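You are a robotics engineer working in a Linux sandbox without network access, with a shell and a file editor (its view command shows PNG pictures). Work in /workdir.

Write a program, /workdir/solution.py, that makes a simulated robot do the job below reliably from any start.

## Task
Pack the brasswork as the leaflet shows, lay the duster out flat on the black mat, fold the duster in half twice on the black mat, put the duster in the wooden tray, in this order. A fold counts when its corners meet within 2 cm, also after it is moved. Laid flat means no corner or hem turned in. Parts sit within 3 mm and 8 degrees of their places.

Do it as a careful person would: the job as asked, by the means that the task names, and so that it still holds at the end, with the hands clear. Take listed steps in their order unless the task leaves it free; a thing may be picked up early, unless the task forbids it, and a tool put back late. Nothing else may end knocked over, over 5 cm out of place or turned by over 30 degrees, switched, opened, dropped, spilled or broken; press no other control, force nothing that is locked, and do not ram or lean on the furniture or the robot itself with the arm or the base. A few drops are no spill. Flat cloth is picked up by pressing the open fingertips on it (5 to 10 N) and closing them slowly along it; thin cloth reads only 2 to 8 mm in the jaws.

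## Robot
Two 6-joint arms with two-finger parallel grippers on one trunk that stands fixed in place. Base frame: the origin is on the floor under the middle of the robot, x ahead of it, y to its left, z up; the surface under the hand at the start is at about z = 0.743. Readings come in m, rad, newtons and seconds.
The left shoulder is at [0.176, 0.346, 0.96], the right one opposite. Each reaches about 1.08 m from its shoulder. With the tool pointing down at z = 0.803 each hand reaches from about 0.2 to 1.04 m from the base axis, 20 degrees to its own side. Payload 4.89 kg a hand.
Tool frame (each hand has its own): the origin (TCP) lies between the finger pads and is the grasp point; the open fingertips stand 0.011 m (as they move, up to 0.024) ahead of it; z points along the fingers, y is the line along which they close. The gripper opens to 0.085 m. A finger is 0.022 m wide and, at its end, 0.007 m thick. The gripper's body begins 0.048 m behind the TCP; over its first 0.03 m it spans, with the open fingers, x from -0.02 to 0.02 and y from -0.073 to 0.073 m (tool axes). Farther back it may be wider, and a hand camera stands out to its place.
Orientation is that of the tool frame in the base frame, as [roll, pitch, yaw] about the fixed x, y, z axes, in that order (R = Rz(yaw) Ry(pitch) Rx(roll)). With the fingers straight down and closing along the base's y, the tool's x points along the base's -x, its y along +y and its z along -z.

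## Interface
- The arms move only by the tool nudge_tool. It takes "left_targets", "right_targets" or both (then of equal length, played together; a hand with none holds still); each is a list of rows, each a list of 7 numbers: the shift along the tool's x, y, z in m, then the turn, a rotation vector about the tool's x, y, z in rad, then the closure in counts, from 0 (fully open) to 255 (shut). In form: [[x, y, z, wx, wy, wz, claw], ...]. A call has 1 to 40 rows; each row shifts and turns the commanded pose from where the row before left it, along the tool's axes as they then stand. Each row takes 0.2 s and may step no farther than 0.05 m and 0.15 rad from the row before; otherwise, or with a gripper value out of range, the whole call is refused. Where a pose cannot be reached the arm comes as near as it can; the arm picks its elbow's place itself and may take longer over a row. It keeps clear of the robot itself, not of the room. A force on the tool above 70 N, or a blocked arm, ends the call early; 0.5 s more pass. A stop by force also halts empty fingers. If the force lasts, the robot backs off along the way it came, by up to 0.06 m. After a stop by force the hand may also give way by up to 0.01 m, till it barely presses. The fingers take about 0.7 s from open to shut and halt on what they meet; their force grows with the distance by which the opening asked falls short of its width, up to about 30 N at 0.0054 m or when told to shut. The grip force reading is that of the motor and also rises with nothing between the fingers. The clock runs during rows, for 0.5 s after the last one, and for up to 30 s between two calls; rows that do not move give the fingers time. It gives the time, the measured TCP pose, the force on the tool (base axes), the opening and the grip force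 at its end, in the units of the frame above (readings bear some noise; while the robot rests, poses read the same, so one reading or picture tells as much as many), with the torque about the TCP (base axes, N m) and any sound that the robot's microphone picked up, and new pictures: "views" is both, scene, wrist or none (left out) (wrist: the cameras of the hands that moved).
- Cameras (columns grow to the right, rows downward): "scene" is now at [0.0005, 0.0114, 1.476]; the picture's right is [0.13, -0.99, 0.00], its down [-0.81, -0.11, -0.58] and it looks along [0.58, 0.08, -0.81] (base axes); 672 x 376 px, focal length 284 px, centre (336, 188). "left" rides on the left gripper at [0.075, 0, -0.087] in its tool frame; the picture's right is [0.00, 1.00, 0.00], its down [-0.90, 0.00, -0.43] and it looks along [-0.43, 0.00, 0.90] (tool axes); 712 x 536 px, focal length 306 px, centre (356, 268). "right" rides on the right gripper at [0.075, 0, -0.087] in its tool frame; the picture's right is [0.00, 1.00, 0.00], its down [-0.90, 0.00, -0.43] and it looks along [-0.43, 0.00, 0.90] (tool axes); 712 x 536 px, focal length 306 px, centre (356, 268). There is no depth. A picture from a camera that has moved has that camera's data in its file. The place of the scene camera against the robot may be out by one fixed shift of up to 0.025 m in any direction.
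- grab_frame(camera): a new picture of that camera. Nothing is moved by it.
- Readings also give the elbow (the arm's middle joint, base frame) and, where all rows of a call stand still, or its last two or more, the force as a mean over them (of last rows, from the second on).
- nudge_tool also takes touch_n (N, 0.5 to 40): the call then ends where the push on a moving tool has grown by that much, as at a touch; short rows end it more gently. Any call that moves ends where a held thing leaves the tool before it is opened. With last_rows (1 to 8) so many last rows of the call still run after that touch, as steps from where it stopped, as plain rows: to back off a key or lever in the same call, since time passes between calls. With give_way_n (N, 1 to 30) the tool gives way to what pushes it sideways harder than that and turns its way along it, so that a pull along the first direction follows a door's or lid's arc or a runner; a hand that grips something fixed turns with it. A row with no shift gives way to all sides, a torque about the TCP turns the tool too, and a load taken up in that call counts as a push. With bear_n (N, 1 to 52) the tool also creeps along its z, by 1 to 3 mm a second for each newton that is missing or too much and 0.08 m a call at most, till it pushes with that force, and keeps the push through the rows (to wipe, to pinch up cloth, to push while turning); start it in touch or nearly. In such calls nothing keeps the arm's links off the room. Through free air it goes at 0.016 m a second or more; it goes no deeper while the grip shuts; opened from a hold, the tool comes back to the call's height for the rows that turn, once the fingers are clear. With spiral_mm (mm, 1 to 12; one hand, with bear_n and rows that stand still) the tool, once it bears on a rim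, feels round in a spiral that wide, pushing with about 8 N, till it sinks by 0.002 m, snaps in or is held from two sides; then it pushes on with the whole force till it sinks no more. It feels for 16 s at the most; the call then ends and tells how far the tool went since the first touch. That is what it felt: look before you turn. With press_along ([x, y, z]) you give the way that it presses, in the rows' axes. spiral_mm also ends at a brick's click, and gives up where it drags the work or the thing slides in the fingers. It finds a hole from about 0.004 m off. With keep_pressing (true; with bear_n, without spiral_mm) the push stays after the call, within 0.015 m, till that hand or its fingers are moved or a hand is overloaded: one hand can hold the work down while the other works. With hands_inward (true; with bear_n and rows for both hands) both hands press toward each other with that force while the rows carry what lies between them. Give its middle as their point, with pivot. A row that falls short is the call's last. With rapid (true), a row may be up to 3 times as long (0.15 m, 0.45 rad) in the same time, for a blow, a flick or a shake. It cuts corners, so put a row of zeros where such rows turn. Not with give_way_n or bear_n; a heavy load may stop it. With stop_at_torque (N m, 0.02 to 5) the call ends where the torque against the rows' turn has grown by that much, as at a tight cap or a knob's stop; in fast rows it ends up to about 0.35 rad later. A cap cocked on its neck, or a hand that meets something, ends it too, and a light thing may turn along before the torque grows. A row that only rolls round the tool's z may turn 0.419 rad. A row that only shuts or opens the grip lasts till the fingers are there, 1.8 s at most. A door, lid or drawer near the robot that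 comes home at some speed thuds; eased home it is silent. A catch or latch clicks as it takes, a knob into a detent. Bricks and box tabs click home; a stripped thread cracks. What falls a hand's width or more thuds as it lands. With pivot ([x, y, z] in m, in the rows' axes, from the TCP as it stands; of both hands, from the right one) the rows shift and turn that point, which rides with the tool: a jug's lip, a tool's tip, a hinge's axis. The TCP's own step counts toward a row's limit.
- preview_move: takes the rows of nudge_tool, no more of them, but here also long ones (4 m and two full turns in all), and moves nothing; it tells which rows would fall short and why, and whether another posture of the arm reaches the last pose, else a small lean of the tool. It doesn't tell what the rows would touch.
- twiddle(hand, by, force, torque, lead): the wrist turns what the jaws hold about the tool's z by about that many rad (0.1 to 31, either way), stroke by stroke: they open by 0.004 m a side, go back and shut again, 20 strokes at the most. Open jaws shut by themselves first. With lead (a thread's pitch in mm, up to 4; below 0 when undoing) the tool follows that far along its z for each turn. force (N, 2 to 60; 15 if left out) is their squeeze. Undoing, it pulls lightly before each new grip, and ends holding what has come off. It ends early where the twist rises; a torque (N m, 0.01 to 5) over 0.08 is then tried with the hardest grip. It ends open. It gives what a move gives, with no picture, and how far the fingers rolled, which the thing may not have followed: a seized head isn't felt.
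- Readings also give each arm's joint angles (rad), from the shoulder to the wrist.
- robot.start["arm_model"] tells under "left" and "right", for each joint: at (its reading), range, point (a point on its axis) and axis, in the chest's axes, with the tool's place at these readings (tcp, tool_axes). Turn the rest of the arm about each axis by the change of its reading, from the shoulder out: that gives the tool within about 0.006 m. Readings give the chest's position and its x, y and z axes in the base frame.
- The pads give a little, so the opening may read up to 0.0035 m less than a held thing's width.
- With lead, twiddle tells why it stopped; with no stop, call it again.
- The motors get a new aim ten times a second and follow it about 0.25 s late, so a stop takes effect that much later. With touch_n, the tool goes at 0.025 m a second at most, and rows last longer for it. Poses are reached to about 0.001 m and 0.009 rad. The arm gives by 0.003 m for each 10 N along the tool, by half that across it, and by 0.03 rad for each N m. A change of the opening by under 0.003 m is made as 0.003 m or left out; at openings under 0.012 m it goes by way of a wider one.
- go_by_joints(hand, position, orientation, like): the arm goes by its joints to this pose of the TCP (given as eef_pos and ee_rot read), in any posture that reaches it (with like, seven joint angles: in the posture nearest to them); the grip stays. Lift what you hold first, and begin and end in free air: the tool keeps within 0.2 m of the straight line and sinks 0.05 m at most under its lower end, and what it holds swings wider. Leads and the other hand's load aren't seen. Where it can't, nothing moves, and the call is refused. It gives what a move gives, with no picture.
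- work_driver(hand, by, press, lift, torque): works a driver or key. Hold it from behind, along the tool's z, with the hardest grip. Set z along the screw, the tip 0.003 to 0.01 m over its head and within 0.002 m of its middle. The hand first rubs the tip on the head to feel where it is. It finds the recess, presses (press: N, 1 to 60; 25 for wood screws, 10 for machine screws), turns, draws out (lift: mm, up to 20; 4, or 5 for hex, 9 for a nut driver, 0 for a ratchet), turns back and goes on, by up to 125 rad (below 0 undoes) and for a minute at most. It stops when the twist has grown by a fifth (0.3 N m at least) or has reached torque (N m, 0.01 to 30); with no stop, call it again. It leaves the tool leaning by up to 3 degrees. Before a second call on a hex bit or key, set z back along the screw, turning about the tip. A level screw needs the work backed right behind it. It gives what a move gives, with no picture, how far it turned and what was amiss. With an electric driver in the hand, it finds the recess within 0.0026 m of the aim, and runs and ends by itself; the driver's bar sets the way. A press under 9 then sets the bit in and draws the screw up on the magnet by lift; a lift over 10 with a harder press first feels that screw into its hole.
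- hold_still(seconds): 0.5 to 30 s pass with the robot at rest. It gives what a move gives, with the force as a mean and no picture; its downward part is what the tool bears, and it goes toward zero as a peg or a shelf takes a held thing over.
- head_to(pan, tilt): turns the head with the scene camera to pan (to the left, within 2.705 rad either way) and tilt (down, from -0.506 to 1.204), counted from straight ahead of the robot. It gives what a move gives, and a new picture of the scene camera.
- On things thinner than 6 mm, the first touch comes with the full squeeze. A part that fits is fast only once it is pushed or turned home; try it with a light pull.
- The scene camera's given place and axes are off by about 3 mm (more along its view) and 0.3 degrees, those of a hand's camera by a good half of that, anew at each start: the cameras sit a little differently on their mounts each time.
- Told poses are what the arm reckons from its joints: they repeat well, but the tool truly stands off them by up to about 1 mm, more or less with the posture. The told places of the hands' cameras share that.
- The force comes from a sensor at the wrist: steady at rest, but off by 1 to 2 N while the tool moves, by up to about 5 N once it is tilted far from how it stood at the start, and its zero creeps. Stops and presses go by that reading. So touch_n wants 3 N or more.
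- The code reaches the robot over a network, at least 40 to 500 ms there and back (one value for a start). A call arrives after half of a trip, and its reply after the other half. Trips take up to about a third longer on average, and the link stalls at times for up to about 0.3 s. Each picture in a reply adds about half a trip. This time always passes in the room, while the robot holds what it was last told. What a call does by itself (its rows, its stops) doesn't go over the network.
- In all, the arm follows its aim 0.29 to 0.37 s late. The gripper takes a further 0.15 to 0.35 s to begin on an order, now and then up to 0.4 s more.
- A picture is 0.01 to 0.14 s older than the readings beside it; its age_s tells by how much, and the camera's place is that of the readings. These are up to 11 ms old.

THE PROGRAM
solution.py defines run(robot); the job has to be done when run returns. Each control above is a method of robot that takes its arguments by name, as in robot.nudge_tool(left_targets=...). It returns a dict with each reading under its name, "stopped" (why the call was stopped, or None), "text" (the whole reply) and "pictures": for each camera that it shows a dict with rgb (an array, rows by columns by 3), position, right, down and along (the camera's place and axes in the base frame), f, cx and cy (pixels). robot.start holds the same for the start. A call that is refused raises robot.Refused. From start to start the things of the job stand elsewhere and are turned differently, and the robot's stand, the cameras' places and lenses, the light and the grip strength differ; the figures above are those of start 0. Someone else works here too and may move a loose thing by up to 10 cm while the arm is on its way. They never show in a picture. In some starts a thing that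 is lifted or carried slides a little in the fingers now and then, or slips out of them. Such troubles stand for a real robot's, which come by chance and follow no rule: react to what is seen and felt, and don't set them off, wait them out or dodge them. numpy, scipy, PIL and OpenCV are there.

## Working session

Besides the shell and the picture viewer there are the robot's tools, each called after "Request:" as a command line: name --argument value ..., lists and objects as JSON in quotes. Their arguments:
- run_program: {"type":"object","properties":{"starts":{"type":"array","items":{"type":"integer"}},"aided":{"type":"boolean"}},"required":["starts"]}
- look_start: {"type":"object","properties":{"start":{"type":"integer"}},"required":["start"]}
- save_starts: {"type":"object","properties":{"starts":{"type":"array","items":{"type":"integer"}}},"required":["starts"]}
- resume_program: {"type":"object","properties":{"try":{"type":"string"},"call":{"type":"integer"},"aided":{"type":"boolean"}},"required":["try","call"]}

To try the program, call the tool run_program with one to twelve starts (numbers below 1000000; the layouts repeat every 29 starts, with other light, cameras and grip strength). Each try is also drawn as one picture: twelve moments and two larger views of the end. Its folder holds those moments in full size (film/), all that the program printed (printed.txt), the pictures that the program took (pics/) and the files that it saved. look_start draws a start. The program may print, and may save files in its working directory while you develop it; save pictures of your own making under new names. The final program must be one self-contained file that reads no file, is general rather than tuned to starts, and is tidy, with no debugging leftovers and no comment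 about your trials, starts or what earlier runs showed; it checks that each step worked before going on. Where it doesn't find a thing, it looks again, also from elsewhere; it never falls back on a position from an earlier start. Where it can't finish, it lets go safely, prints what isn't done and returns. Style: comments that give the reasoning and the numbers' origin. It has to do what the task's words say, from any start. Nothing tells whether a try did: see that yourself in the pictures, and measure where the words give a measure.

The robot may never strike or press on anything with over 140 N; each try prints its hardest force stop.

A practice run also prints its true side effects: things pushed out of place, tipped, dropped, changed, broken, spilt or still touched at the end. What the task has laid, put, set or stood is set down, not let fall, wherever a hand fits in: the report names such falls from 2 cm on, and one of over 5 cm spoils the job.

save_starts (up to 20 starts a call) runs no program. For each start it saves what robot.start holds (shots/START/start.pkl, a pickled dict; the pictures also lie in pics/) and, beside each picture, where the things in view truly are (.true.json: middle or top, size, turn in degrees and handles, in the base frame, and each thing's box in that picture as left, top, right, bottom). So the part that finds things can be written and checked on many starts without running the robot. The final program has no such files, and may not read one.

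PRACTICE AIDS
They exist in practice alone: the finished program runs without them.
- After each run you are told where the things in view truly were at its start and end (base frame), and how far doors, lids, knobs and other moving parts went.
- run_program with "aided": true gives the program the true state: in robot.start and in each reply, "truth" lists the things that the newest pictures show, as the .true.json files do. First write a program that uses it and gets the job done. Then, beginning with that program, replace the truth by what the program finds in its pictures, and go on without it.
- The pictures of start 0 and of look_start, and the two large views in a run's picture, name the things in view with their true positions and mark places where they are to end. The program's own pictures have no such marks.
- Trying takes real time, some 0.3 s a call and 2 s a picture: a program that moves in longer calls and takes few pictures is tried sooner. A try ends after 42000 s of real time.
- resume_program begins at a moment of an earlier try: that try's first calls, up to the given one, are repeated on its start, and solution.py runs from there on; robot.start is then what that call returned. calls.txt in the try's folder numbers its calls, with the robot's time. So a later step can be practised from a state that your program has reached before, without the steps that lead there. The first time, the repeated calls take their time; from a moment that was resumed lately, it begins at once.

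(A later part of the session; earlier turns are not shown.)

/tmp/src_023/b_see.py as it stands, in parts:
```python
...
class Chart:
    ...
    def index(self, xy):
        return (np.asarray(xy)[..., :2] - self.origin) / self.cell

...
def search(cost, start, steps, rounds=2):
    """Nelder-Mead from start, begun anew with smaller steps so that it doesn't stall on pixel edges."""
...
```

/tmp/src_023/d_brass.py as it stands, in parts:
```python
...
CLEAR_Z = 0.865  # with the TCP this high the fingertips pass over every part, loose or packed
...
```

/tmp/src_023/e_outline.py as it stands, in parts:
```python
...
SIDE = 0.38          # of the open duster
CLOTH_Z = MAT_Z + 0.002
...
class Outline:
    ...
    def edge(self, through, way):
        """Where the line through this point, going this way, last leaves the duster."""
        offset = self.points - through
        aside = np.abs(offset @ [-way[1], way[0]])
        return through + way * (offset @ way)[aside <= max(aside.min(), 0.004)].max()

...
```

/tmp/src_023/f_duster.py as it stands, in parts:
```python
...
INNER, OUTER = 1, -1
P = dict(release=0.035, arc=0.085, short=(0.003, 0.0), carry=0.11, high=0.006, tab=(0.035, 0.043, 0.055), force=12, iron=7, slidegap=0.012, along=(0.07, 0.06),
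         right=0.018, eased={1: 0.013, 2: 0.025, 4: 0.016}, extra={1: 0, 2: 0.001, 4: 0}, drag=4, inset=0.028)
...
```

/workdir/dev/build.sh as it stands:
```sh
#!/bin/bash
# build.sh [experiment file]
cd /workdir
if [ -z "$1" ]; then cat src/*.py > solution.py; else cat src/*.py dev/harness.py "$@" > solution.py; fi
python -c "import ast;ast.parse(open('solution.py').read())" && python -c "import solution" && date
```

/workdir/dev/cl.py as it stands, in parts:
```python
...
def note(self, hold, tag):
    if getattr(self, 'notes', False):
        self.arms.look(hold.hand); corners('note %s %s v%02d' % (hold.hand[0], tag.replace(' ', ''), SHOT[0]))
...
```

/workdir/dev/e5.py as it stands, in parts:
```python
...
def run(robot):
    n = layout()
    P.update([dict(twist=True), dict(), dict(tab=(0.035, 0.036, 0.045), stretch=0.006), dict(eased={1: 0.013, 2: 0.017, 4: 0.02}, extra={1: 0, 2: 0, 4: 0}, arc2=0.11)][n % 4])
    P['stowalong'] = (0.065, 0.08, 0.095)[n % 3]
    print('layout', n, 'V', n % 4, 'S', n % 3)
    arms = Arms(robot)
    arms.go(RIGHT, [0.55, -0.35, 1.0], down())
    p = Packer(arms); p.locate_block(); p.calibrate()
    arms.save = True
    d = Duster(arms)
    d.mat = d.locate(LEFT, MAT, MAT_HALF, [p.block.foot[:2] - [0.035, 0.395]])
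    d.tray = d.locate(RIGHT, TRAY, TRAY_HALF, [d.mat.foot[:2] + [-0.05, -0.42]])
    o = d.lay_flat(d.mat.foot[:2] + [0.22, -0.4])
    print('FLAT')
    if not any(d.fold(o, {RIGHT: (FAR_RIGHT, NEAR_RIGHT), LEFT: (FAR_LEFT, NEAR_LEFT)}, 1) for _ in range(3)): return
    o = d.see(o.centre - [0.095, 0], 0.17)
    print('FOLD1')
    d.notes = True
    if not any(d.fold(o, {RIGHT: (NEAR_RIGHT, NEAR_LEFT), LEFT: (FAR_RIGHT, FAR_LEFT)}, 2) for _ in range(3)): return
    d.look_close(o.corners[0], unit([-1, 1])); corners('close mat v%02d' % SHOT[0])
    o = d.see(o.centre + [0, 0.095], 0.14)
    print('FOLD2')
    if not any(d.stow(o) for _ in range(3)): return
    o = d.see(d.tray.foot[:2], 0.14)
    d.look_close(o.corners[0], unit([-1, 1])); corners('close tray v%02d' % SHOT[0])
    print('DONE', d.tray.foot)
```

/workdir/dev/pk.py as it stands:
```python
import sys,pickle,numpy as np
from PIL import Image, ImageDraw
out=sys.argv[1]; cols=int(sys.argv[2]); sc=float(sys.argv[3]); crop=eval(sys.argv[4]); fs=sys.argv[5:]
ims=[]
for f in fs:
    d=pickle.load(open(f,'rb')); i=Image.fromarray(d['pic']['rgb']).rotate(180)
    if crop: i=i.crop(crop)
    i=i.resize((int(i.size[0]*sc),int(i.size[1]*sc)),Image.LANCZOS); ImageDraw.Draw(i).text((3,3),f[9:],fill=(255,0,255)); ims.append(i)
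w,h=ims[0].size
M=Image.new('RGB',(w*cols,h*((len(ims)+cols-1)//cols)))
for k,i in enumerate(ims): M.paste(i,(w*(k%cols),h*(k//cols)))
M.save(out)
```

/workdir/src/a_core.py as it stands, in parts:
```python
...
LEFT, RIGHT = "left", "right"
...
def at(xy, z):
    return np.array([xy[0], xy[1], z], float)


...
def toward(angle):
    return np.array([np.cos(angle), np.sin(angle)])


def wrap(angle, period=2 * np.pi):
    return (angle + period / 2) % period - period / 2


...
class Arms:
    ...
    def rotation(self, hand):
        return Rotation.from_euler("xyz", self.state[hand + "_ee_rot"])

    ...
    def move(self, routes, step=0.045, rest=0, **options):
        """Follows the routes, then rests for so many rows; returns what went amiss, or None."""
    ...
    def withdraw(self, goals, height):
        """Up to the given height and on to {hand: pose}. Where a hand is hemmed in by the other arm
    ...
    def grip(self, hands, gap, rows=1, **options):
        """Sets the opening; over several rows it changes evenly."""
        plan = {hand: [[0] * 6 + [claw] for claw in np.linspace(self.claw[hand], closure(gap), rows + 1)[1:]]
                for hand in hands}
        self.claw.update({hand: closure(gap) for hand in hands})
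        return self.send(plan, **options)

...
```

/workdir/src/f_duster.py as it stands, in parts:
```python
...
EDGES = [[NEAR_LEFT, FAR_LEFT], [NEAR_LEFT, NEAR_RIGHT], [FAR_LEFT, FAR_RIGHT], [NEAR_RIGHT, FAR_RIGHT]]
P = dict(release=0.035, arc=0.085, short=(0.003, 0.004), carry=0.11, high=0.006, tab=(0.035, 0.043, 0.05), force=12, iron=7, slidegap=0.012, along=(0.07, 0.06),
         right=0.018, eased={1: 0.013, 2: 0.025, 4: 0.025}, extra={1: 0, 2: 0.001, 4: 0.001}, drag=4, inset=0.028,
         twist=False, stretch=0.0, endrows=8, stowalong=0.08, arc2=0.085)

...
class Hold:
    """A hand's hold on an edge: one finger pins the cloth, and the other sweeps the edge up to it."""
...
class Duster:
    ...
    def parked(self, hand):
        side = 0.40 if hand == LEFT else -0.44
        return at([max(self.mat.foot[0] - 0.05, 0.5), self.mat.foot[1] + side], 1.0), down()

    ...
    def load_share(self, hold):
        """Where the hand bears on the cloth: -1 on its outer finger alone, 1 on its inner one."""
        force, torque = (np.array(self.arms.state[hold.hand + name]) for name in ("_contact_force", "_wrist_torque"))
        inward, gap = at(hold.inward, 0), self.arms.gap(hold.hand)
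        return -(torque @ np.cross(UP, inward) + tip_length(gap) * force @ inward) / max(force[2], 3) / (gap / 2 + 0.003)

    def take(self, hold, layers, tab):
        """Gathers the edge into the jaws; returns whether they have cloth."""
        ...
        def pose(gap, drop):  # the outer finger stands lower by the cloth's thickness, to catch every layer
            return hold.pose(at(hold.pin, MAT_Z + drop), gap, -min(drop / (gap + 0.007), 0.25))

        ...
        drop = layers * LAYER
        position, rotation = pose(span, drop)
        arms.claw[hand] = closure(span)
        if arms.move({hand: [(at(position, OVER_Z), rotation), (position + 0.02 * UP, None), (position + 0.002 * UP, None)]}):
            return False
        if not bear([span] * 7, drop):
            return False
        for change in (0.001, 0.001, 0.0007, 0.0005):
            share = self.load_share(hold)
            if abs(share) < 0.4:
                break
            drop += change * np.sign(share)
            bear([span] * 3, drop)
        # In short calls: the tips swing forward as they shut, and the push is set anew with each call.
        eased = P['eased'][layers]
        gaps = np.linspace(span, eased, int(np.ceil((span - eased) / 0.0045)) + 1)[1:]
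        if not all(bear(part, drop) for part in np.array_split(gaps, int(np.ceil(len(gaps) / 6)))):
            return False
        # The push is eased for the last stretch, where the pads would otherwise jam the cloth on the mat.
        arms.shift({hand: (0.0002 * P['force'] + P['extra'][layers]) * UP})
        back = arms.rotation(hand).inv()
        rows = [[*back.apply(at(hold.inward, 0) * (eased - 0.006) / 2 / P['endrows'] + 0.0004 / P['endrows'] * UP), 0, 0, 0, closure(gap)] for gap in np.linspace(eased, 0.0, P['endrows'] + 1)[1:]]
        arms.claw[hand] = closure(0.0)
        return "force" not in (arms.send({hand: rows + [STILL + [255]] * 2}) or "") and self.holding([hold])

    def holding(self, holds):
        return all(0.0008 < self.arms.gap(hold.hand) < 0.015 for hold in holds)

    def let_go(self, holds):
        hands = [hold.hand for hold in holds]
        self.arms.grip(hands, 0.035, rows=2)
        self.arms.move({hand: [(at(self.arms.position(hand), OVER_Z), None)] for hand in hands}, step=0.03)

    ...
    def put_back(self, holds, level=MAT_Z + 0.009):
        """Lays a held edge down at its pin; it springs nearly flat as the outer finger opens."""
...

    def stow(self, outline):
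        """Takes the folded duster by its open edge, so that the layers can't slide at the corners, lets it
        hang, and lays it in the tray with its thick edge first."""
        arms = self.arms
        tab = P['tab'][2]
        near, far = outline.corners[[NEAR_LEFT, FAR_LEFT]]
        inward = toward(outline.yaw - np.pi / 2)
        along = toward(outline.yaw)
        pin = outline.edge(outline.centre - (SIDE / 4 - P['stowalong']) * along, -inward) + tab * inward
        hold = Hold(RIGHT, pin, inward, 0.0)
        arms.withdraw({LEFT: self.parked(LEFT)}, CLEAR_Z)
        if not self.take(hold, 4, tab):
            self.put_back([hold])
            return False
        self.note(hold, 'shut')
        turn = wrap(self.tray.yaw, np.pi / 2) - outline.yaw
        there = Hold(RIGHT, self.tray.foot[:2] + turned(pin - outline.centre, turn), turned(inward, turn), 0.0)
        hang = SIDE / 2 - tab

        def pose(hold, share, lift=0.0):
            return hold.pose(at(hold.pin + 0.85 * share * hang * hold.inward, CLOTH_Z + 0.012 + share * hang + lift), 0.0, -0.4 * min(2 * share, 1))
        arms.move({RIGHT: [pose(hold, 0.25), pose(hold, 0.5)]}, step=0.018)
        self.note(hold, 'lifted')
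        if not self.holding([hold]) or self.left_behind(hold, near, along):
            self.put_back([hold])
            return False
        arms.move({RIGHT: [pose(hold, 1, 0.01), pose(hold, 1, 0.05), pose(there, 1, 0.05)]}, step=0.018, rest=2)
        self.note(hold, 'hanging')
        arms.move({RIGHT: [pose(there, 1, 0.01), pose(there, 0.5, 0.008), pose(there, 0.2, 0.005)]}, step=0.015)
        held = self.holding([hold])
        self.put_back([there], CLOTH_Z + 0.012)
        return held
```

```bash
cd /workdir; cat > dev/steps.py <<'E'
import sys,re,numpy as np
g=lambda l:np.array([eval(x) for x in re.findall(r'\[[-\d,]+\]',l)])
f=lambda v:'('+','.join('%d'%x for x in v)+')'
part=sys.argv[1]
for D in sys.argv[2:]:
    L=open(D+'/log.txt').read().split('\n'); print(D[9:],L[0])
    if part not in L: continue
    i=L.index(part); base=g([l for l in L[:i] if l.startswith('DUSTER')][-1]); out=[]
    print('    start',''.join(f(base[k]-base[0]) for k in (1,2,3)))
    last=None
    for l in L[i+1:]:
        if l.startswith('FOLD2'): break
        if l.startswith('DUSTER ') and l.split()[1][0]!='[':
            C=g(l); w=l.split(); tag=''.join(w[2:4]) if w[1]=='note' else w[1]
            if part=='FOLD1' and (tag[1:4] in('bea','shu','pit') or tag=='taken'): out.append(tag+':'+','.join('%d'%v for v in (C-base)[[0,3],1]))
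            elif part=='FOLD1' and tag[1:] in('lifted','over'): out.append(tag+':'+','.join('%d'%v for v in (C-base)[[0,3],1]))
            elif part=='FOLD2' and tag[1:4]=='bea': pass
            else: out.append(tag+''.join(f(C[k]-C[0]) for k in (1,2,3)))
        if l.startswith(('TAKE F','FOLD F','STOW F')) or 'limit' in l: out.append('!'+(l[:10] if 'limit' not in l else re.search(r'#\d+',l).group(0)+re.search(r'at \d+ N',l).group(0))+('\n   ' if l[0] in 'FS' else ''))
    print('   ',' '.join(out))
E
python dev/steps.py FOLD1 runs/024_*
```

```text
start108 layout 21 V 1 S 0
    start (7,-381,0)(6,-379,1)(4,-5,2)
    rbear52:0,0 rbear52:0,0 rbear52:0,0 rbear25:0,0 rshut:0,0 lbear52:0,0 lbear52:0,0 lbear52:0,0 lbear52:0,0 lbear52:0,0 lbear25:0,0 lshut:0,0 taken:0,0 rlifted:0,0 rdown(60,-365,2)(37,-359,34)(4,-5,2) ropened(61,-366,0)(19,-381,0)(4,-5,2) !FOLD False
    rbear52:0,0 rbear52:0,0 rbear52:0,0 rbear25:0,0 rshut:0,0 lbear52:0,0 lbear52:0,0 lbear52:0,0 lbear52:0,0 lbear52:0,0 lbear25:0,0 lshut:0,0 taken:0,0 rlifted:0,0 rdown(62,-363,0)(33,-366,22)(4,-5,2) ropened(62,-363,0)(25,-371,11)(4,-5,2) !FOLD False
    rbear52:0,0 rbear52:0,0 rbear52:0,0 rbear52:0,0 rbear25:0,0 rshut:0,0 lbear52:0,0 lbear52:0,0 lbear52:0,0 lbear52:0,0 lbear25:0,0 lshut:0,0 taken:0,0 rlifted:0,0 rdown(63,-364,0)(35,-363,23)(4,-5,2) ropened(63,-364,0)(25,-373,10)(4,-5,2) !FOLD False
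   
start110 layout 23 V 3 S 2
    start (6,-380,0)(4,-379,2)(5,-6,2)
    rbear52:0,0 rbear52:0,0 rbear52:0,0 rbear52:0,0 rbear34:0,0 rbear17:0,0 rshut:0,0 lbear52:0,0 lbear52:0,0 lbear52:0,0 lbear52:0,0 lbear34:0,0 lbear17:0,0 lshut:0,0 taken:0,0 rlifted:0,0 rover:0,0 carried(11,-67,17)(3,-57,22)(6,-5,2) ropened(4,-18,17)(5,-2,13)(6,-5,2) runrolled(4,-11,10)(3,0,3)(6,-5,2) rironed(6,-10,8)(5,1,3)(6,-5,2) close(4,-11,8)(4,1,3)(6,-5,2)
start111 layout 24 V 0 S 0
    start (3,-381,0)(3,-381,2)(3,-8,2)
    rbear52:0,0 rbear52:0,0 rbear52:0,0 rbear25:0,0 rshut:0,0 rpitched:0,0 lbear52:0,0 lbear52:0,0 lbear52:0,0 lbear25:0,0 lshut:0,0 taken:0,0 rlifted:0,0 rover:0,0 carried(13,-64,15)(5,-58,20)(4,-8,2) ropened(7,-17,17)(4,-1,7)(4,-8,2) runrolled(-3,-10,11)(-1,2,2)(4,-8,2) rironed(-4,-10,11)(0,2,1)(4,-8,2) close(-4,-11,12)(0,3,2)(4,-8,2)
start113 layout 26 V 2 S 2
    start (12,-375,1)(3,-372,1)(2,-4,2)
    rbear45:0,0 rbear45:0,0 rbear45:0,0 rbear45:0,0 rbear25:0,0 rshut:0,0 lbear45:0,0 lbear45:0,0 lbear45:0,0 lbear45:0,0 lbear45:0,0 lbear25:0,0 lshut:0,-1 taken:0,-1 rlifted:0,-1 rover:0,-1 carried(25,-49,32)(18,-51,45)(5,-4,2) ropened(12,-32,32)(7,8,21)(5,-4,2) runrolled(6,-6,13)(5,15,5)(4,-5,2) rironed(7,-6,15)(6,16,0)(5,-4,2) close(6,-5,14)(6,16,2)(4,-5,2)
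start78 layout 20 V 0 S 2
    start (5,-380,0)(0,-378,1)(-1,-4,3)
    rbear52:0,0 rbear52:0,0 rbear52:0,0 rbear52:0,0 rbear52:0,0 rbear25:0,0 rshut:0,0 rpitched:0,0 lbear52:0,-1 lbear52:0,-1 lbear52:0,-1 lbear52:0,-1 lbear52:0,-1 lbear25:0,-1 lshut:0,-1 taken:0,-1 rlifted:0,-1 rover:0,-1 carried(14,-67,14)(4,-61,19)(1,-5,2) ropened(7,-14,13)(5,-2,13)(1,-5,2) runrolled(7,-13,10)(4,0,4)(1,-5,2) rironed(8,-12,10)(6,2,3)(3,-4,2) close(7,-12,9)(6,2,2)(3,-4,2)
start87 layout 0 V 0 S 0
    start (10,-380,0)(6,-380,2)(4,-3,3)
    rbear52:0,0 rbear52:0,0 rbear52:0,0 rbear25:0,0 rshut:0,-14 rpitched:0,-14 lbear52:0,-14 lbear52:0,-14 lbear52:0,-14 lbear52:0,-14 lbear25:0,-14 lshut:0,-14 taken:0,-14 rlifted:0,-14 rover:0,-14 carried(17,-48,22)(3,-47,23)(-2,-17,2) ropened(22,-37,37)(6,-34,37)(-2,-17,2) runrolled(13,-12,19)(-2,-4,10)(-2,-17,2) rironed(11,-13,19)(0,-2,7)(-2,-17,2) close(11,-13,20)(0,-2,8)(-2,-17,2)
start88 layout 1 V 1 S 1
    start (6,-381,2)(3,-380,4)(2,-7,9)
    rbear52:0,0 rbear52:0,0 rbear52:0,0 rbear52:0,0 rbear25:0,-1 rshut:0,-1 lbear52:0,-1 lbear52:0,-1 lbear52:0,-1 lbear52:0,-1 lbear25:0,-1 lshut:0,-1 taken:0,-1 rlifted:0,-1 rover:0,-1 carried(19,-49,29)(15,-62,20)(1,-7,3) ropened(7,-23,11)(2,-2,15)(0,-7,2) runrolled(6,-23,10)(2,2,5)(0,-7,2) rironed(7,-23,10)(2,2,2)(1,-7,2) close(4,-23,9)(0,1,6)(0,-7,2)
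start89 layout 2 V 2 S 2
    start (-3,-381,0)(-5,-380,1)(2,-6,9)
    rbear45:0,0 rbear45:0,0 rbear45:0,0 rbear25:0,0 rshut:0,-6 lbear45:0,-6 lbear45:0,-6 lbear45:0,-6 lbear45:0,-6 lbear45:0,-6 lbear25:0,-6 lshut:0,-6 taken:0,-6 rlifted:0,-6 rdown(43,-369,0)(8,-382,4)(0,-12,8) ropened(43,-369,0)(1,-389,0)(0,-12,8) !FOLD False
    rbear45:0,-6 rbear45:0,-6 rbear45:0,-6 rbear25:0,-6 rshut:0,-6 lbear45:0,-6 lbear45:0,-6 lbear45:0,-6 lbear45:0,-6 lbear45:0,-6 lbear25:0,-6 lshut:0,-6 taken:0,-6 rlifted:0,-6 rdown(52,-363,0)(11,-380,6)(1,-12,9) ropened(52,-363,0)(7,-387,0)(1,-12,9) !FOLD False
    rbear45:0,-6 rbear45:0,-6 rbear45:0,-6 rbear45:0,-6 rbear45:0,-6 rbear25:0,-7 rshut:-1,-8 lbear45:-1,-8 lbear45:-1,-8 lbear45:-1,-8 lbear45:-1,-8 lbear45:-1,-8 lbear25:-1,-8 lshut:-1,-8 taken:-1,-8 rlifted:-1,-8 rdown(52,-364,0)(14,-377,7)(0,-13,8) ropened(52,-364,0)(7,-385,0)(1,-13,8) !FOLD False
   
start90 layout 3 V 3 S 0
    start (8,-381,0)(6,-378,1)(9,-3,3)
    rbear52:0,0 rbear52:0,0 rbear52:0,0 rbear52:0,0 rbear34:0,0 rbear17:0,0 rshut:0,0 lbear52:0,0 lbear52:0,0 lbear52:0,0 lbear52:0,0 lbear52:0,0 lbear34:0,0 lbear17:0,0 lshut:0,0 taken:0,0 rlifted:0,0 rover:0,0 carried(10,-62,25)(8,-59,28)(9,-3,2) ropened(14,-8,19)(5,2,9)(9,-3,2) runrolled(13,6,10)(3,2,3)(9,-3,2) rironed(17,8,6)(3,3,3)(9,-3,2) close(14,6,9)(3,3,3)(9,-3,2)
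start93 layout 6 V 2 S 0
    start (10,-381,1)(9,-380,2)(-1,-9,8)
    rbear45:0,0 rbear45:0,0 rbear45:0,0 rbear45:0,0 rbear45:0,0 rbear25:0,0 rshut:-2,-3 lbear45:-2,-3 lbear45:-2,-3 lbear45:-2,-3 lbear45:-2,-3 lbear45:-2,-3 lbear25:-2,-3 lshut:-2,-3 taken:-2,-3 rlifted:-2,-3 rover:-2,-3 carried(21,-48,27)(15,-49,32)(0,-8,4) ropened(15,-27,24)(9,7,5)(0,-8,2) runrolled(14,-17,14)(9,7,0)(0,-8,2) rironed(15,-15,14)(9,8,0)(0,-8,2) close(14,-15,14)(9,8,0)(0,-8,2)
start94 layout 7 V 3 S 1
    start (4,-382,0)(-4,-382,2)(-12,-10,5)
    rbear52:0,0 rbear52:0,0 rbear52:0,0 rbear52:0,0 rbear52:0,0 rbear34:-4,-2 rbear17:-3,-2 rshut:-3,-2 lbear52:-3,-2 lbear34:-3,-2 lbear17:-3,-2 lshut:-3,-2 taken:-3,-2 rlifted:-3,-2 rover:-3,-2 carried(11,-68,18)(-2,-63,27)(-12,-9,1) ropened(2,-18,16)(-6,-6,13)(-12,-9,1) runrolled(-4,-2,8)(-13,-2,2)(-14,-8,0) rironed(-1,1,7)(-12,-2,4)(-14,-8,0) close(-2,-2,9)(-13,-2,2)(-14,-8,0)
start96 layout 9 V 1 S 0
    start (0,-381,0)(-5,-380,1)(-2,-6,3)
    rbear52:0,0 rbear52:0,0 rbear52:0,0 rbear25:0,0 rshut:0,-1 lbear52:0,-1 lbear52:0,-1 lbear52:0,-1 lbear52:0,-1 lbear25:0,-1 lshut:0,-3 taken:0,-3 rlifted:0,-3 rover:0,-3 carried(18,-64,24)(13,-69,26)(0,-9,2) ropened(12,-20,25)(3,2,19)(0,-9,2) runrolled(13,2,9)(1,7,8)(0,-9,2) rironed(16,5,4)(1,7,0)(0,-9,2) close(12,-3,10)(1,7,7)(0,-9,2)
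```

```bash
cd /workdir; python dev/steps.py FOLD2 runs/024_* | cut -c1-420; grep -n "limit" runs/024_start96/log.txt | cut -c1-250
```

```text
start108 layout 21 V 1 S 0
start110 layout 23 V 3 S 2
    start (4,-11,8)(4,1,3)(6,-5,2)
    rshut(-4,-24,34)(9,-20,44)(15,-21,32) rlifted(36,-49,67)(47,-44,77)(67,-50,59) rdown(-2,-26,38)(11,-24,47)(35,-14,2) ropened(-2,-13,2)(10,-2,2)(34,-14,2) !STOW False
    rshut(-17,-9,-3)(-7,0,3)(20,-10,-11) rlifted(-9,-3,-16)(-7,2,-5)(18,-18,-4) rdown(-13,-14,2)(-9,-6,8)(24,-10,-4) ropened(-13,-15,3)(-6,-1,1)(25,-12,2) !STOW False
    rshut(-17,-9,-9)(-8,-6,3)(23,-9,-12) rlifted(-13,-8,-17)(-3,-2,-3)(17,-25,-1) rdown(-16,-11,-1)(-4,-6,12)(27,-7,-7) ropened(-15,-20,3)(-4,-4,1)(22,-10,2) !STOW False
   
start111 layout 24 V 0 S 0
    start (-4,-11,12)(0,3,2)(4,-8,2)
    rshut(-7,-24,31)(9,-10,30)(0,-16,2) rlifted(1,-73,100)(15,-70,101)(-3,-20,1) rdown(-2,-21,41)(27,-5,26)(-1,-9,2) ropened(-7,-11,32)(-4,-3,7)(-1,-9,2) !STOW False
    rshut(8,-19,37)(-3,-2,7)(-13,-14,0) rlifted(28,-90,121)(13,-63,91)(-9,-15,4) rdown(21,-34,58)(5,-14,42)(-9,-15,3) ropened(47,-28,49)(-11,1,1)(-7,-14,2) !STOW False
    rshut(51,-21,44)(6,-1,17)(-3,-16,0) rlifted(53,-72,121)(19,-49,79)(-4,-14,2) rdown(51,-28,55)(3,-11,10)(-4,-12,2) ropened(49,-17,46)(-10,-16,7)(-3,-11,2) !STOW False
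   
start113 layout 26 V 2 S 2
    start (6,-5,14)(6,16,2)(4,-5,2)
    rshut(1,-9,23)(10,11,20)(4,-5,2) rlifted(30,-39,69)(58,-31,57)(3,-6,2) rdown(0,-13,28)(12,9,15)(2,-5,2) ropened(-2,-8,12)(8,12,6)(2,-6,2) !STOW False
    rshut(3,-10,27)(18,11,11)(13,-3,2) rlifted(37,-33,69)(70,-29,57)(60,-31,48) rdown(9,-7,17)(18,10,14)(29,-8,2) ropened(4,-4,7)(13,14,0)(29,-7,2) !STOW False
    rshut(10,-3,9)(20,13,9)(34,-11,2) rlifted(38,-40,64)(61,-28,55)(75,-46,26) rdown(9,-7,13)(16,10,10)(38,-13,2) ropened(1,-5,7)(12,13,0)(38,-13,2) !STOW False
   
start78 layout 20 V 0 S 2
    start (7,-12,9)(6,2,2)(3,-4,2)
    rshut(0,-15,25)(8,-3,27)(11,-9,20) rlifted(30,-58,63)(45,-46,64)(50,-46,68) rdown(1,-20,22)(6,-9,28)(12,-7,2) ropened(-2,-16,8)(4,-2,3)(7,-6,2) !STOW False
    rshut(-8,-21,15)(-6,-12,22)(2,-8,7) rlifted(-38,0,29)(-38,10,35)(-20,13,21) rhanging(-38,19,33)(-24,25,31)(-13,12,0) rdown(-63,6,27)(-63,16,32)(-17,-1,0) ropened(-63,2,8)(-61,14,0)(-15,-4,0) close(-63,2,8)(-61,14,0)(-15,-4,0)
start87 layout 0 V 0 S 0
    start (11,-13,20)(0,-2,8)(-2,-17,2)
    rshut(19,-30,43)(9,-3,17)(-4,-19,9) rlifted(18,-83,115)(13,-69,76)(-5,-19,1) rdown(19,-32,49)(11,-7,21)(-6,-19,1) ropened(5,-11,30)(8,14,0)(-7,-19,1) !STOW False
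    rshut(2,-24,34)(25,3,10)(-8,-18,3) rlifted(5,-84,108)(28,-60,79)(-7,-18,1) rdown(6,-30,42)(20,-1,21)(-7,-18,1) ropened(-2,-12,25)(16,16,0)(-8,-18,1) !STOW False
    rshut(2,-17,27)(31,3,13)(-7,-18,1) rlifted(-1,-83,99)(33,-60,77)(-5,-17,1) rdown(-2,-26,32)(36,3,20)(-5,-16,2) ropened(-4,-13,22)(29,15,0)(-5,-17,2) !STOW False
   
start88 layout 1 V 1 S 1
    start (4,-23,9)(0,1,6)(0,-7,2)
    rshut(-4,-29,28)(-6,-12,38)(-2,-8,23) rlifted(-44,-18,36)(-37,3,46)(-24,5,32) rhanging(-47,-16,28)(-30,7,38)(-20,5,24) rdown(-58,-50,31)(-58,-35,51)(-28,-7,24) ropened(-48,-44,11)(-40,-14,9)(-18,-12,3) close(-49,-44,11)(-39,-14,7)(-18,-12,3)
start89 layout 2 V 2 S 2
start90 layout 3 V 3 S 0
    start (14,6,9)(3,3,3)(9,-3,2)
    rshut(7,3,34)(15,8,14)(15,-5,14) rlifted(1,17,37)(13,16,22)(10,3,20) rhanging(0,16,38)(13,18,22)(11,5,18) rdown(-10,-7,45)(5,4,19)(0,-9,12) ropened(1,10,6)(-2,6,2)(2,-7,7) close(0,11,5)(-2,7,1)(2,-7,6)
start93 layout 6 V 2 S 0
    start (14,-15,14)(9,8,0)(0,-8,2)
    rshut(8,-20,26)(16,-1,23)(3,-9,13) rlifted(7,-83,94)(21,-64,91)(13,-60,85) rdown(9,-29,29)(16,-12,33)(4,-13,23) ropened(2,-18,13)(4,1,1)(-4,-8,1) !STOW False
    rshut(-2,-17,6)(5,1,7)(-5,-8,6) rlifted(-22,-33,20)(-4,-9,16)(-8,-2,2) rhanging(-25,-34,19)(3,-7,13)(-6,0,3) rdown(-16,-11,30)(0,4,32)(-10,-3,-1) ropened(0,-3,9)(5,12,0)(-9,-7,0) close(1,-4,8)(5,12,0)(-9,-7,0)
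start94 layout 7 V 3 S 1
    start (-2,-2,9)(-13,-2,2)(-14,-8,0)
    rshut(-14,-16,42)(-18,-9,41)(-18,0,24) rlifted(-38,-10,53)(-39,0,49)(-29,9,30) rhanging(-34,-5,48)(-29,8,43)(-27,10,26) rdown(-72,-25,39)(-37,-1,14)(-26,-14,-17) ropened(-60,-7,10)(-44,-6,-10)(-14,-32,-10) close(-61,-6,8)(-44,-5,-9)(-15,-31,-9)
start96 layout 9 V 1 S 0
    start (12,-3,10)(1,7,7)(0,-9,2)
    rshut(22,-8,22)(7,1,12)(4,-11,-2) rlifted(13,-75,90)(1,-64,90)(0,-13,2) rdown(10,-25,26)(2,-9,26)(-1,-6,2) ropened(2,-15,12)(0,3,3)(0,-6,2) !STOW False
    rshut(2,-26,19)(-3,-12,29)(2,-10,10) rlifted(4,-95,87)(10,-61,90)(16,-63,77) rdown(6,-29,20)(3,-12,33)(7,-11,18) ropened(0,-21,10)(3,3,3)(4,-5,2) !STOW False
    rshut(3,-23,7)(6,-6,16)(10,-10,2) rlifted(4,-87,77)(6,-69,93)(23,-65,77) rdown(6,-26,16)(4,-16,33)(7,-13,17) ropened(-3,-27,13)(3,2,5)(3,-8,2) !STOW False
   
59:  #40 nudge_tool {'bear_n': 7, 'press_along': [0.29552020666133966, 0.0, 0.9553364891256061]} L[3] [0.3186 0.1585 0.7713] F[0.4, -0.4, 1.3] gap 0.0104 R[3] [0.6481 0.1507 0.7709] F[-0.7, 1.1, 5.3] gap 0.0116 t=68.5 STOP: stopped in row 3 (left han
```

```bash
cd /workdir; L=""; for s in 87 88 90 93 94 78 110 113; do a=$(sed -n '/^FOLD2/,$p' runs/024_start$s/log.txt | grep -E "^DUSTER note r (bear|shut|lifted|opened)" | awk '{print $4,$5}' | awk '/^bear/{if(!d){p=$2}} /^shut/{if(!d){print p; print $2; d=1}} /^lifted/{if(!e){print $2;e=1}} /^opened/{if(!f){print $2;f=1}}'); for v in $a; do L="$L runs/024_start$s/$v.pkl"; done; done; python dev/pk.py /tmp/a.png 4 0.62 "(56,130,656,480)" $L
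```

```text
(no output)
```

View /tmp/a.png

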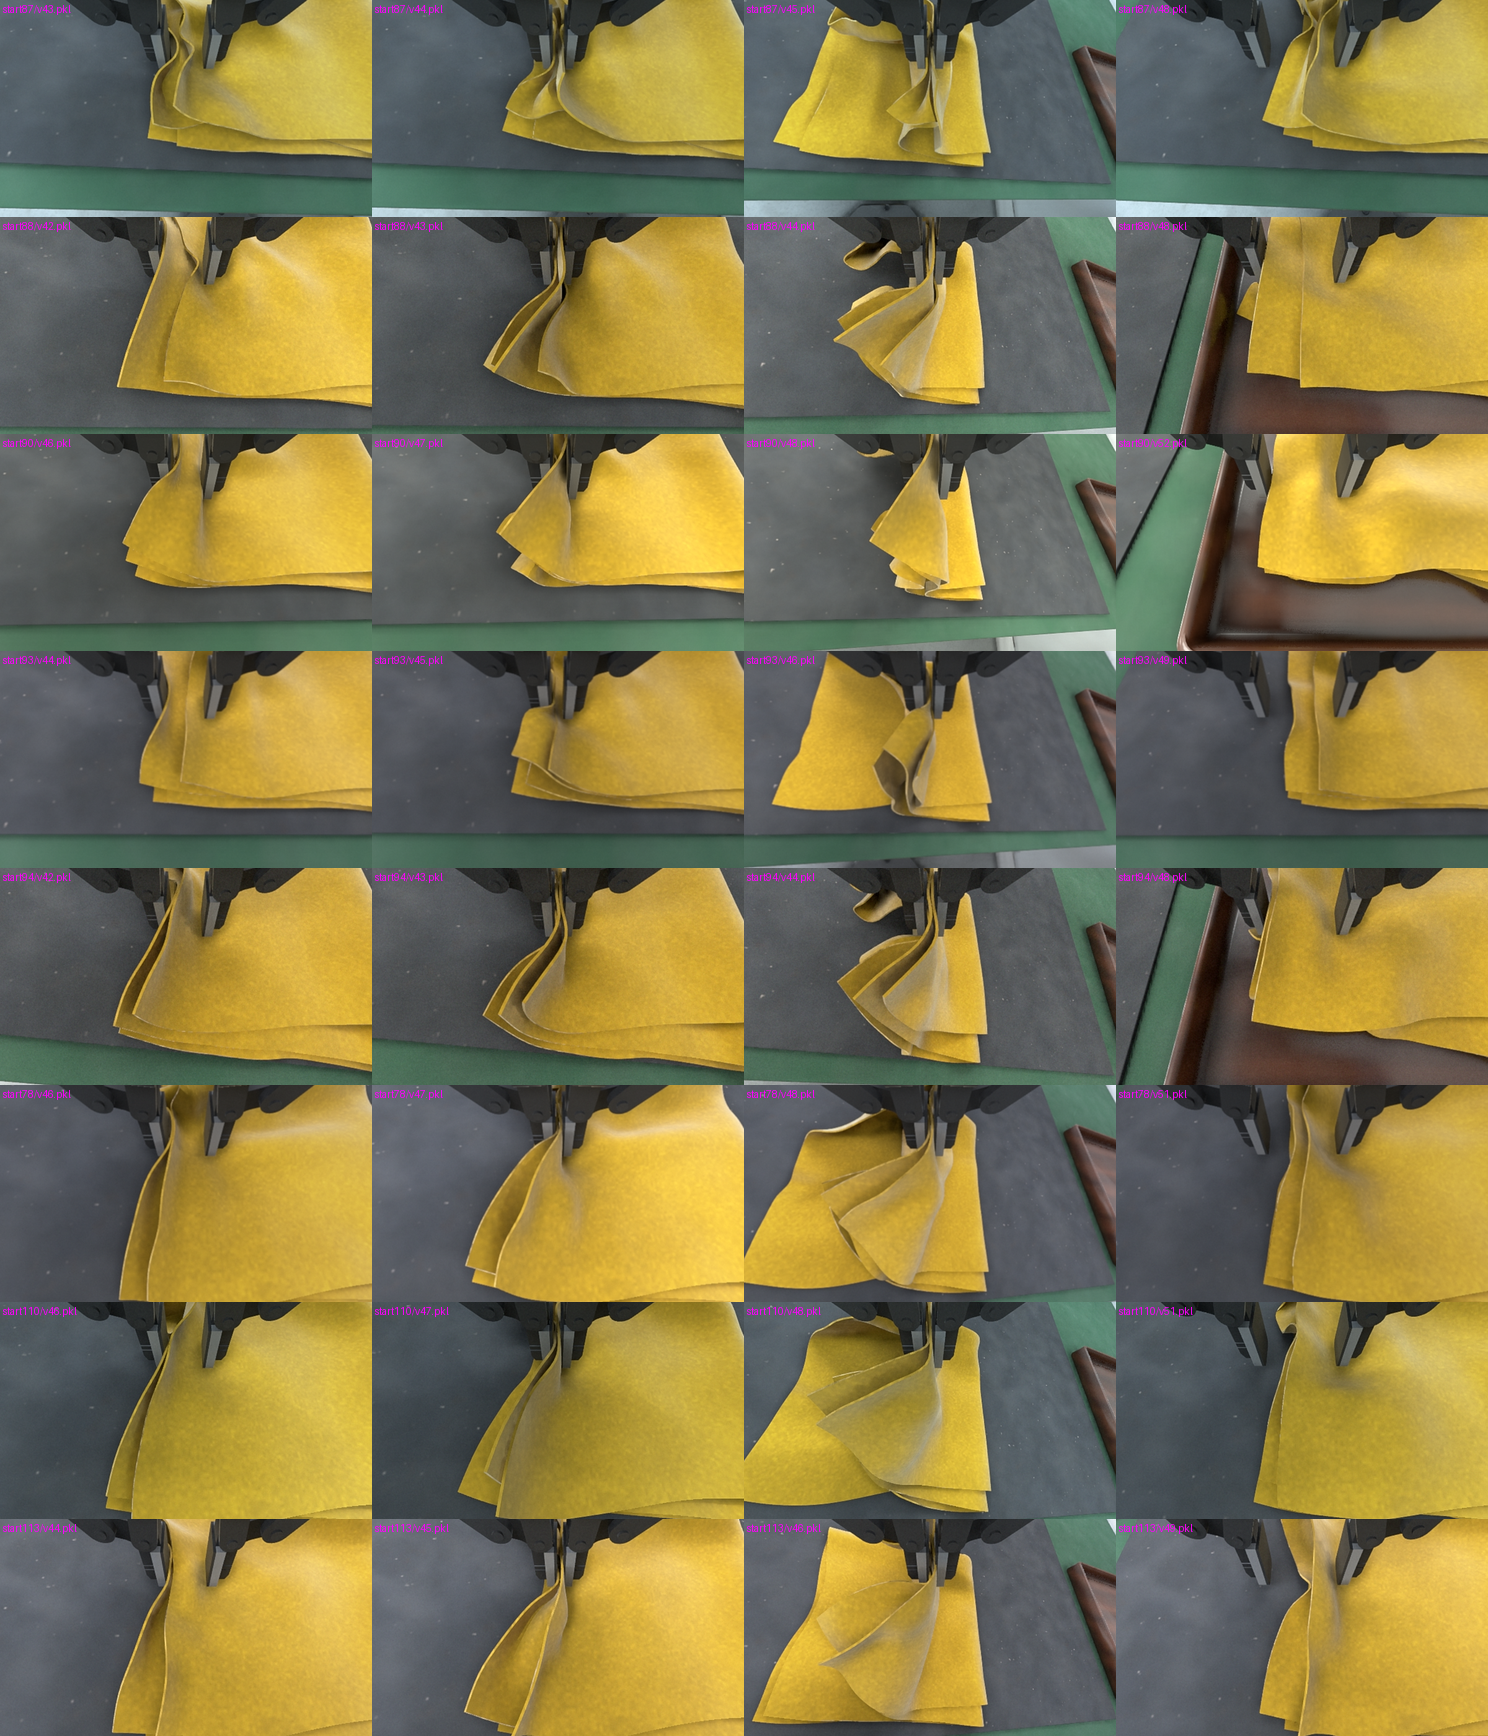

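```bash
cd /workdir; L=""; for s in 108 89 88 110 90 111 87; do a=$(sed -n '/^FOLD1/,/^FOLD /p' runs/024_start$s/log.txt | grep -E "^DUSTER note r (bear|shut|lifted|opened)" | awk '{print $4,$5}' | awk '/^bear(45|52)/{q=$2} /^bear/{if(!d){p=$2}} /^shut/{if(!d){print q; print p; print $2; d=1}} /^lifted/{if(!e){print $2;e=1}}'); for v in $a; do L="$L runs/024_start$s/$v.pkl"; done; done; python dev/pk.py /tmp/a.png 4 0.9 "(156,170,556,430)" $L; sed -n '/^FOLD1/,/^TAKE/p' runs/024_start108/log.txt | grep -v "PREV\|grab" | cut -c1-220 | sed 's/press_along[^}]*//'
```

```text
FOLD1
  #73 nudge_tool  L[15] [0.4988 0.4516 1.0005] F[-0.4, -0.7, 0.0] gap 0.0851 t=147.4
  #74 nudge_tool  R[10] [ 0.4012 -0.173   0.7707] F[-0.9, 0.2, 0.2] gap 0.0524 t=150.4
  #75 nudge_tool {'bear_n': 12, '} R[7] [ 0.4012 -0.1746  0.7667] F[0.0, -1.7, 12.2] gap 0.0536 t=152.7
DUSTER note r bear52 v12 [342,194,744] [349,-187,744] [348,-185,745] [346,189,746] top 0.76 open 0.52 MISS 03:7 12:2
  #77 nudge_tool {'bear_n': 12, '} R[3] [ 0.4015 -0.1741  0.7667] F[0.4, -2.0, 11.8] gap 0.0536 t=154.4
DUSTER note r bear52 v13 [342,194,744] [349,-187,744] [348,-185,745] [346,189,746] top 0.76 open 0.52 MISS 03:7 12:2
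  #79 nudge_tool {'bear_n': 12, '} R[3] [ 0.4013 -0.1727  0.7663] F[1.7, -2.6, 10.9] gap 0.0536 t=156.2
DUSTER note r bear52 v14 [342,194,744] [350,-187,744] [348,-185,745] [346,189,746] top 0.76 open 0.52 MISS 03:7 12:3
  #81 nudge_tool {'bear_n': 12, '} R[6] [ 0.3988 -0.1592  0.7696] F[-4.0, -1.9, 13.8] gap 0.0255 t=159.6
DUSTER note r bear25 v15 [342,194,744] [358,-171,744] [357,-186,757] [346,189,746] top 0.76 open 0.51 MISS 03:7 12:20
  #83 nudge_tool  R[1] [ 0.399  -0.1593  0.7699] F[-1.2, -0.9, 3.9] gap 0.0253 t=161.0
  #84 nudge_tool  R[10] [ 0.3989 -0.1513  0.7707] F[0.5, -3.0, 6.2] gap 0.0032 t=163.9
TAKE True 
```

View /tmp/a.png

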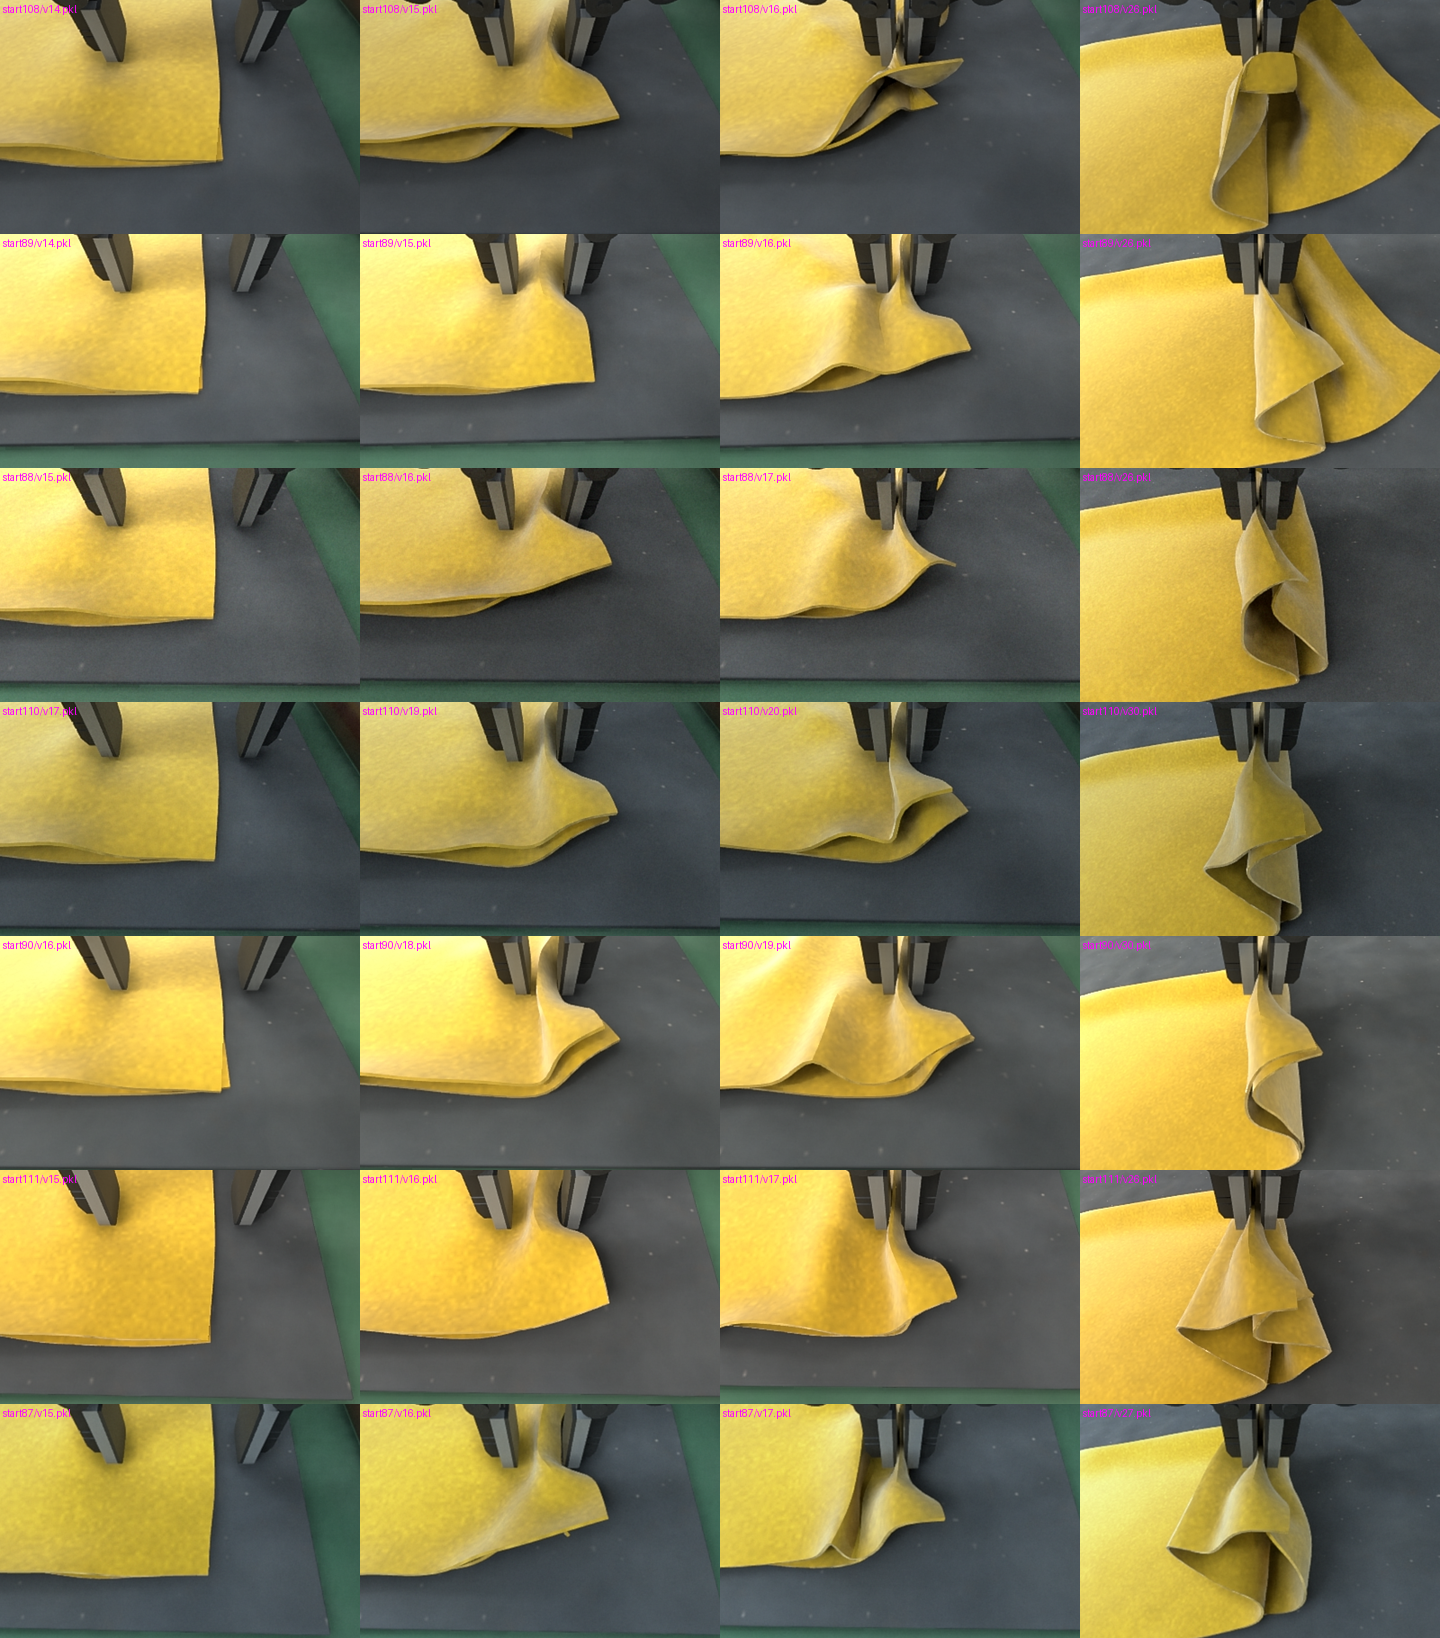

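```bash
cd /workdir; python - <<'E'
p='src/f_duster.py'; s=open(p).read()
a=s.index("    def stow(self, outline):")
s=s[:a]+'''    def stow(self, outline):
        """Lifts the folded duster by its thick edge, lets it hang straight and lays it in the tray."""
        arms = self.arms
        tab = P['tab'][2]
        inward = toward(outline.yaw + np.pi / 2)
        hold = Hold(RIGHT, outline.edge(outline.centre, -inward) + tab * inward, inward, 0.0)
        arms.withdraw({LEFT: self.parked(LEFT)}, CLEAR_Z)
        if not self.take(hold, 4, tab):
            self.put_back([hold])
            return False
        self.note(hold, 'shut')
        back = toward(np.pi / 2 + wrap(self.tray.yaw, np.pi / 2))
        there = Hold(RIGHT, self.tray.foot[:2] - back * (SIDE / 4 - tab + P['right']), back, 0.0)

        def pose(hold, forward, height):
            return hold.pose(at(hold.pin + forward * hold.inward, CLOTH_Z + 0.012 + height), 0.0, 0.0)
        arms.move({RIGHT: [pose(hold, 0.08, 0.11), pose(hold, 0.1, 0.19)]}, step=0.018, rest=2)
        self.note(hold, 'hang')
        arms.move({RIGHT: [pose(hold, 0.06, 0.15), pose(hold, -0.1, 0.0)]}, step=0.015)
        self.note(hold, 'mat')
        arms.move({RIGHT: [pose(hold, -0.12, 0.11), pose(hold, -0.15, 0.11), pose(hold, -0.19, 0.0)]}, step=0.018)
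        self.note(hold, 'dragged')
        arms.move({RIGHT: [pose(hold, -0.11, 0.11), pose(hold, -0.09, 0.19), pose(there, 0.21, 0.19)]}, step=0.018, rest=2)
        self.note(hold, 'hang')
        arms.move({RIGHT: [pose(there, 0, 0)]}, step=0.015)
        self.note(hold, 'tray')
        held = self.holding([hold])
        self.let_go([there])
        return held
'''
s=s.replace("-min(drop / (gap + 0.007), 0.25))","-min(drop / (gap + 0.007), P['cap'] if layers == 4 else 0.25))")
s=s.replace("""            share = self.load_share(hold)
""","""            share = self.load_share(hold)
            print('SHARE %.2f drop %.4f' % (share, drop))
""")
s=s.replace("""        back = arms.rotation(hand).inv()
        rows = [[*back.apply""","""        if layers == 4 or not P['endrows']:
            return "force" not in (arms.grip([hand], 0.0) or "") and self.holding([hold])
        back = arms.rotation(hand).inv()
        rows = [[*back.apply""")
s=s.replace("right=0.018, eased={1: 0.013, 2: 0.025, 4: 0.025}, extra={1: 0, 2: 0.001, 4: 0.001}","right=0.018, eased={1: 0.013, 2: 0.017, 4: 0.013}, extra={1: 0, 2: 0.0, 4: 0.0}").replace("stowalong=0.08, arc2=0.085","cap=0.25, arc2=0.11").replace("tab=(0.035, 0.043, 0.05)","tab=(0.035, 0.043, 0.055)")
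open(p,'w').write(s)
p='dev/e5.py'; s=open(p).read()
a=s.index("    P.update("); b=s.index("    arms = Arms")
s=s[:a]+'''    V, S = {0:(0,0),1:(1,0),2:(2,0),4:(0,1),5:(1,1),8:(2,1),10:(0,2),11:(1,2),12:(2,2),13:(0,3),14:(1,3),21:(2,3)}.get(n,(0,0))
    P.update([dict(endrows=0), dict(), dict(twist=True, endrows=0)][V])
    P.update([dict(), dict(cap=0.5), dict(tab=(0.035, 0.043, 0.04)), dict(cap=0.08)][S])
    print('layout', n, 'V', V, 'S', S)
'''+s[b:]
open(p,'w').write(s)
E
dev/build.sh dev/cl.py dev/e5.py; for n in 2 5 10; do python dev/mock.py $n; done
```

```text
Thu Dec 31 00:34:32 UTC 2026
DONE [ 0.5188 -0.453   0.74  ]
t=209.4
DONE [ 0.5709 -0.3216  0.74  ]
t=232.2
DONE [ 0.5115 -0.4453  0.74  ]
t=206.0
```

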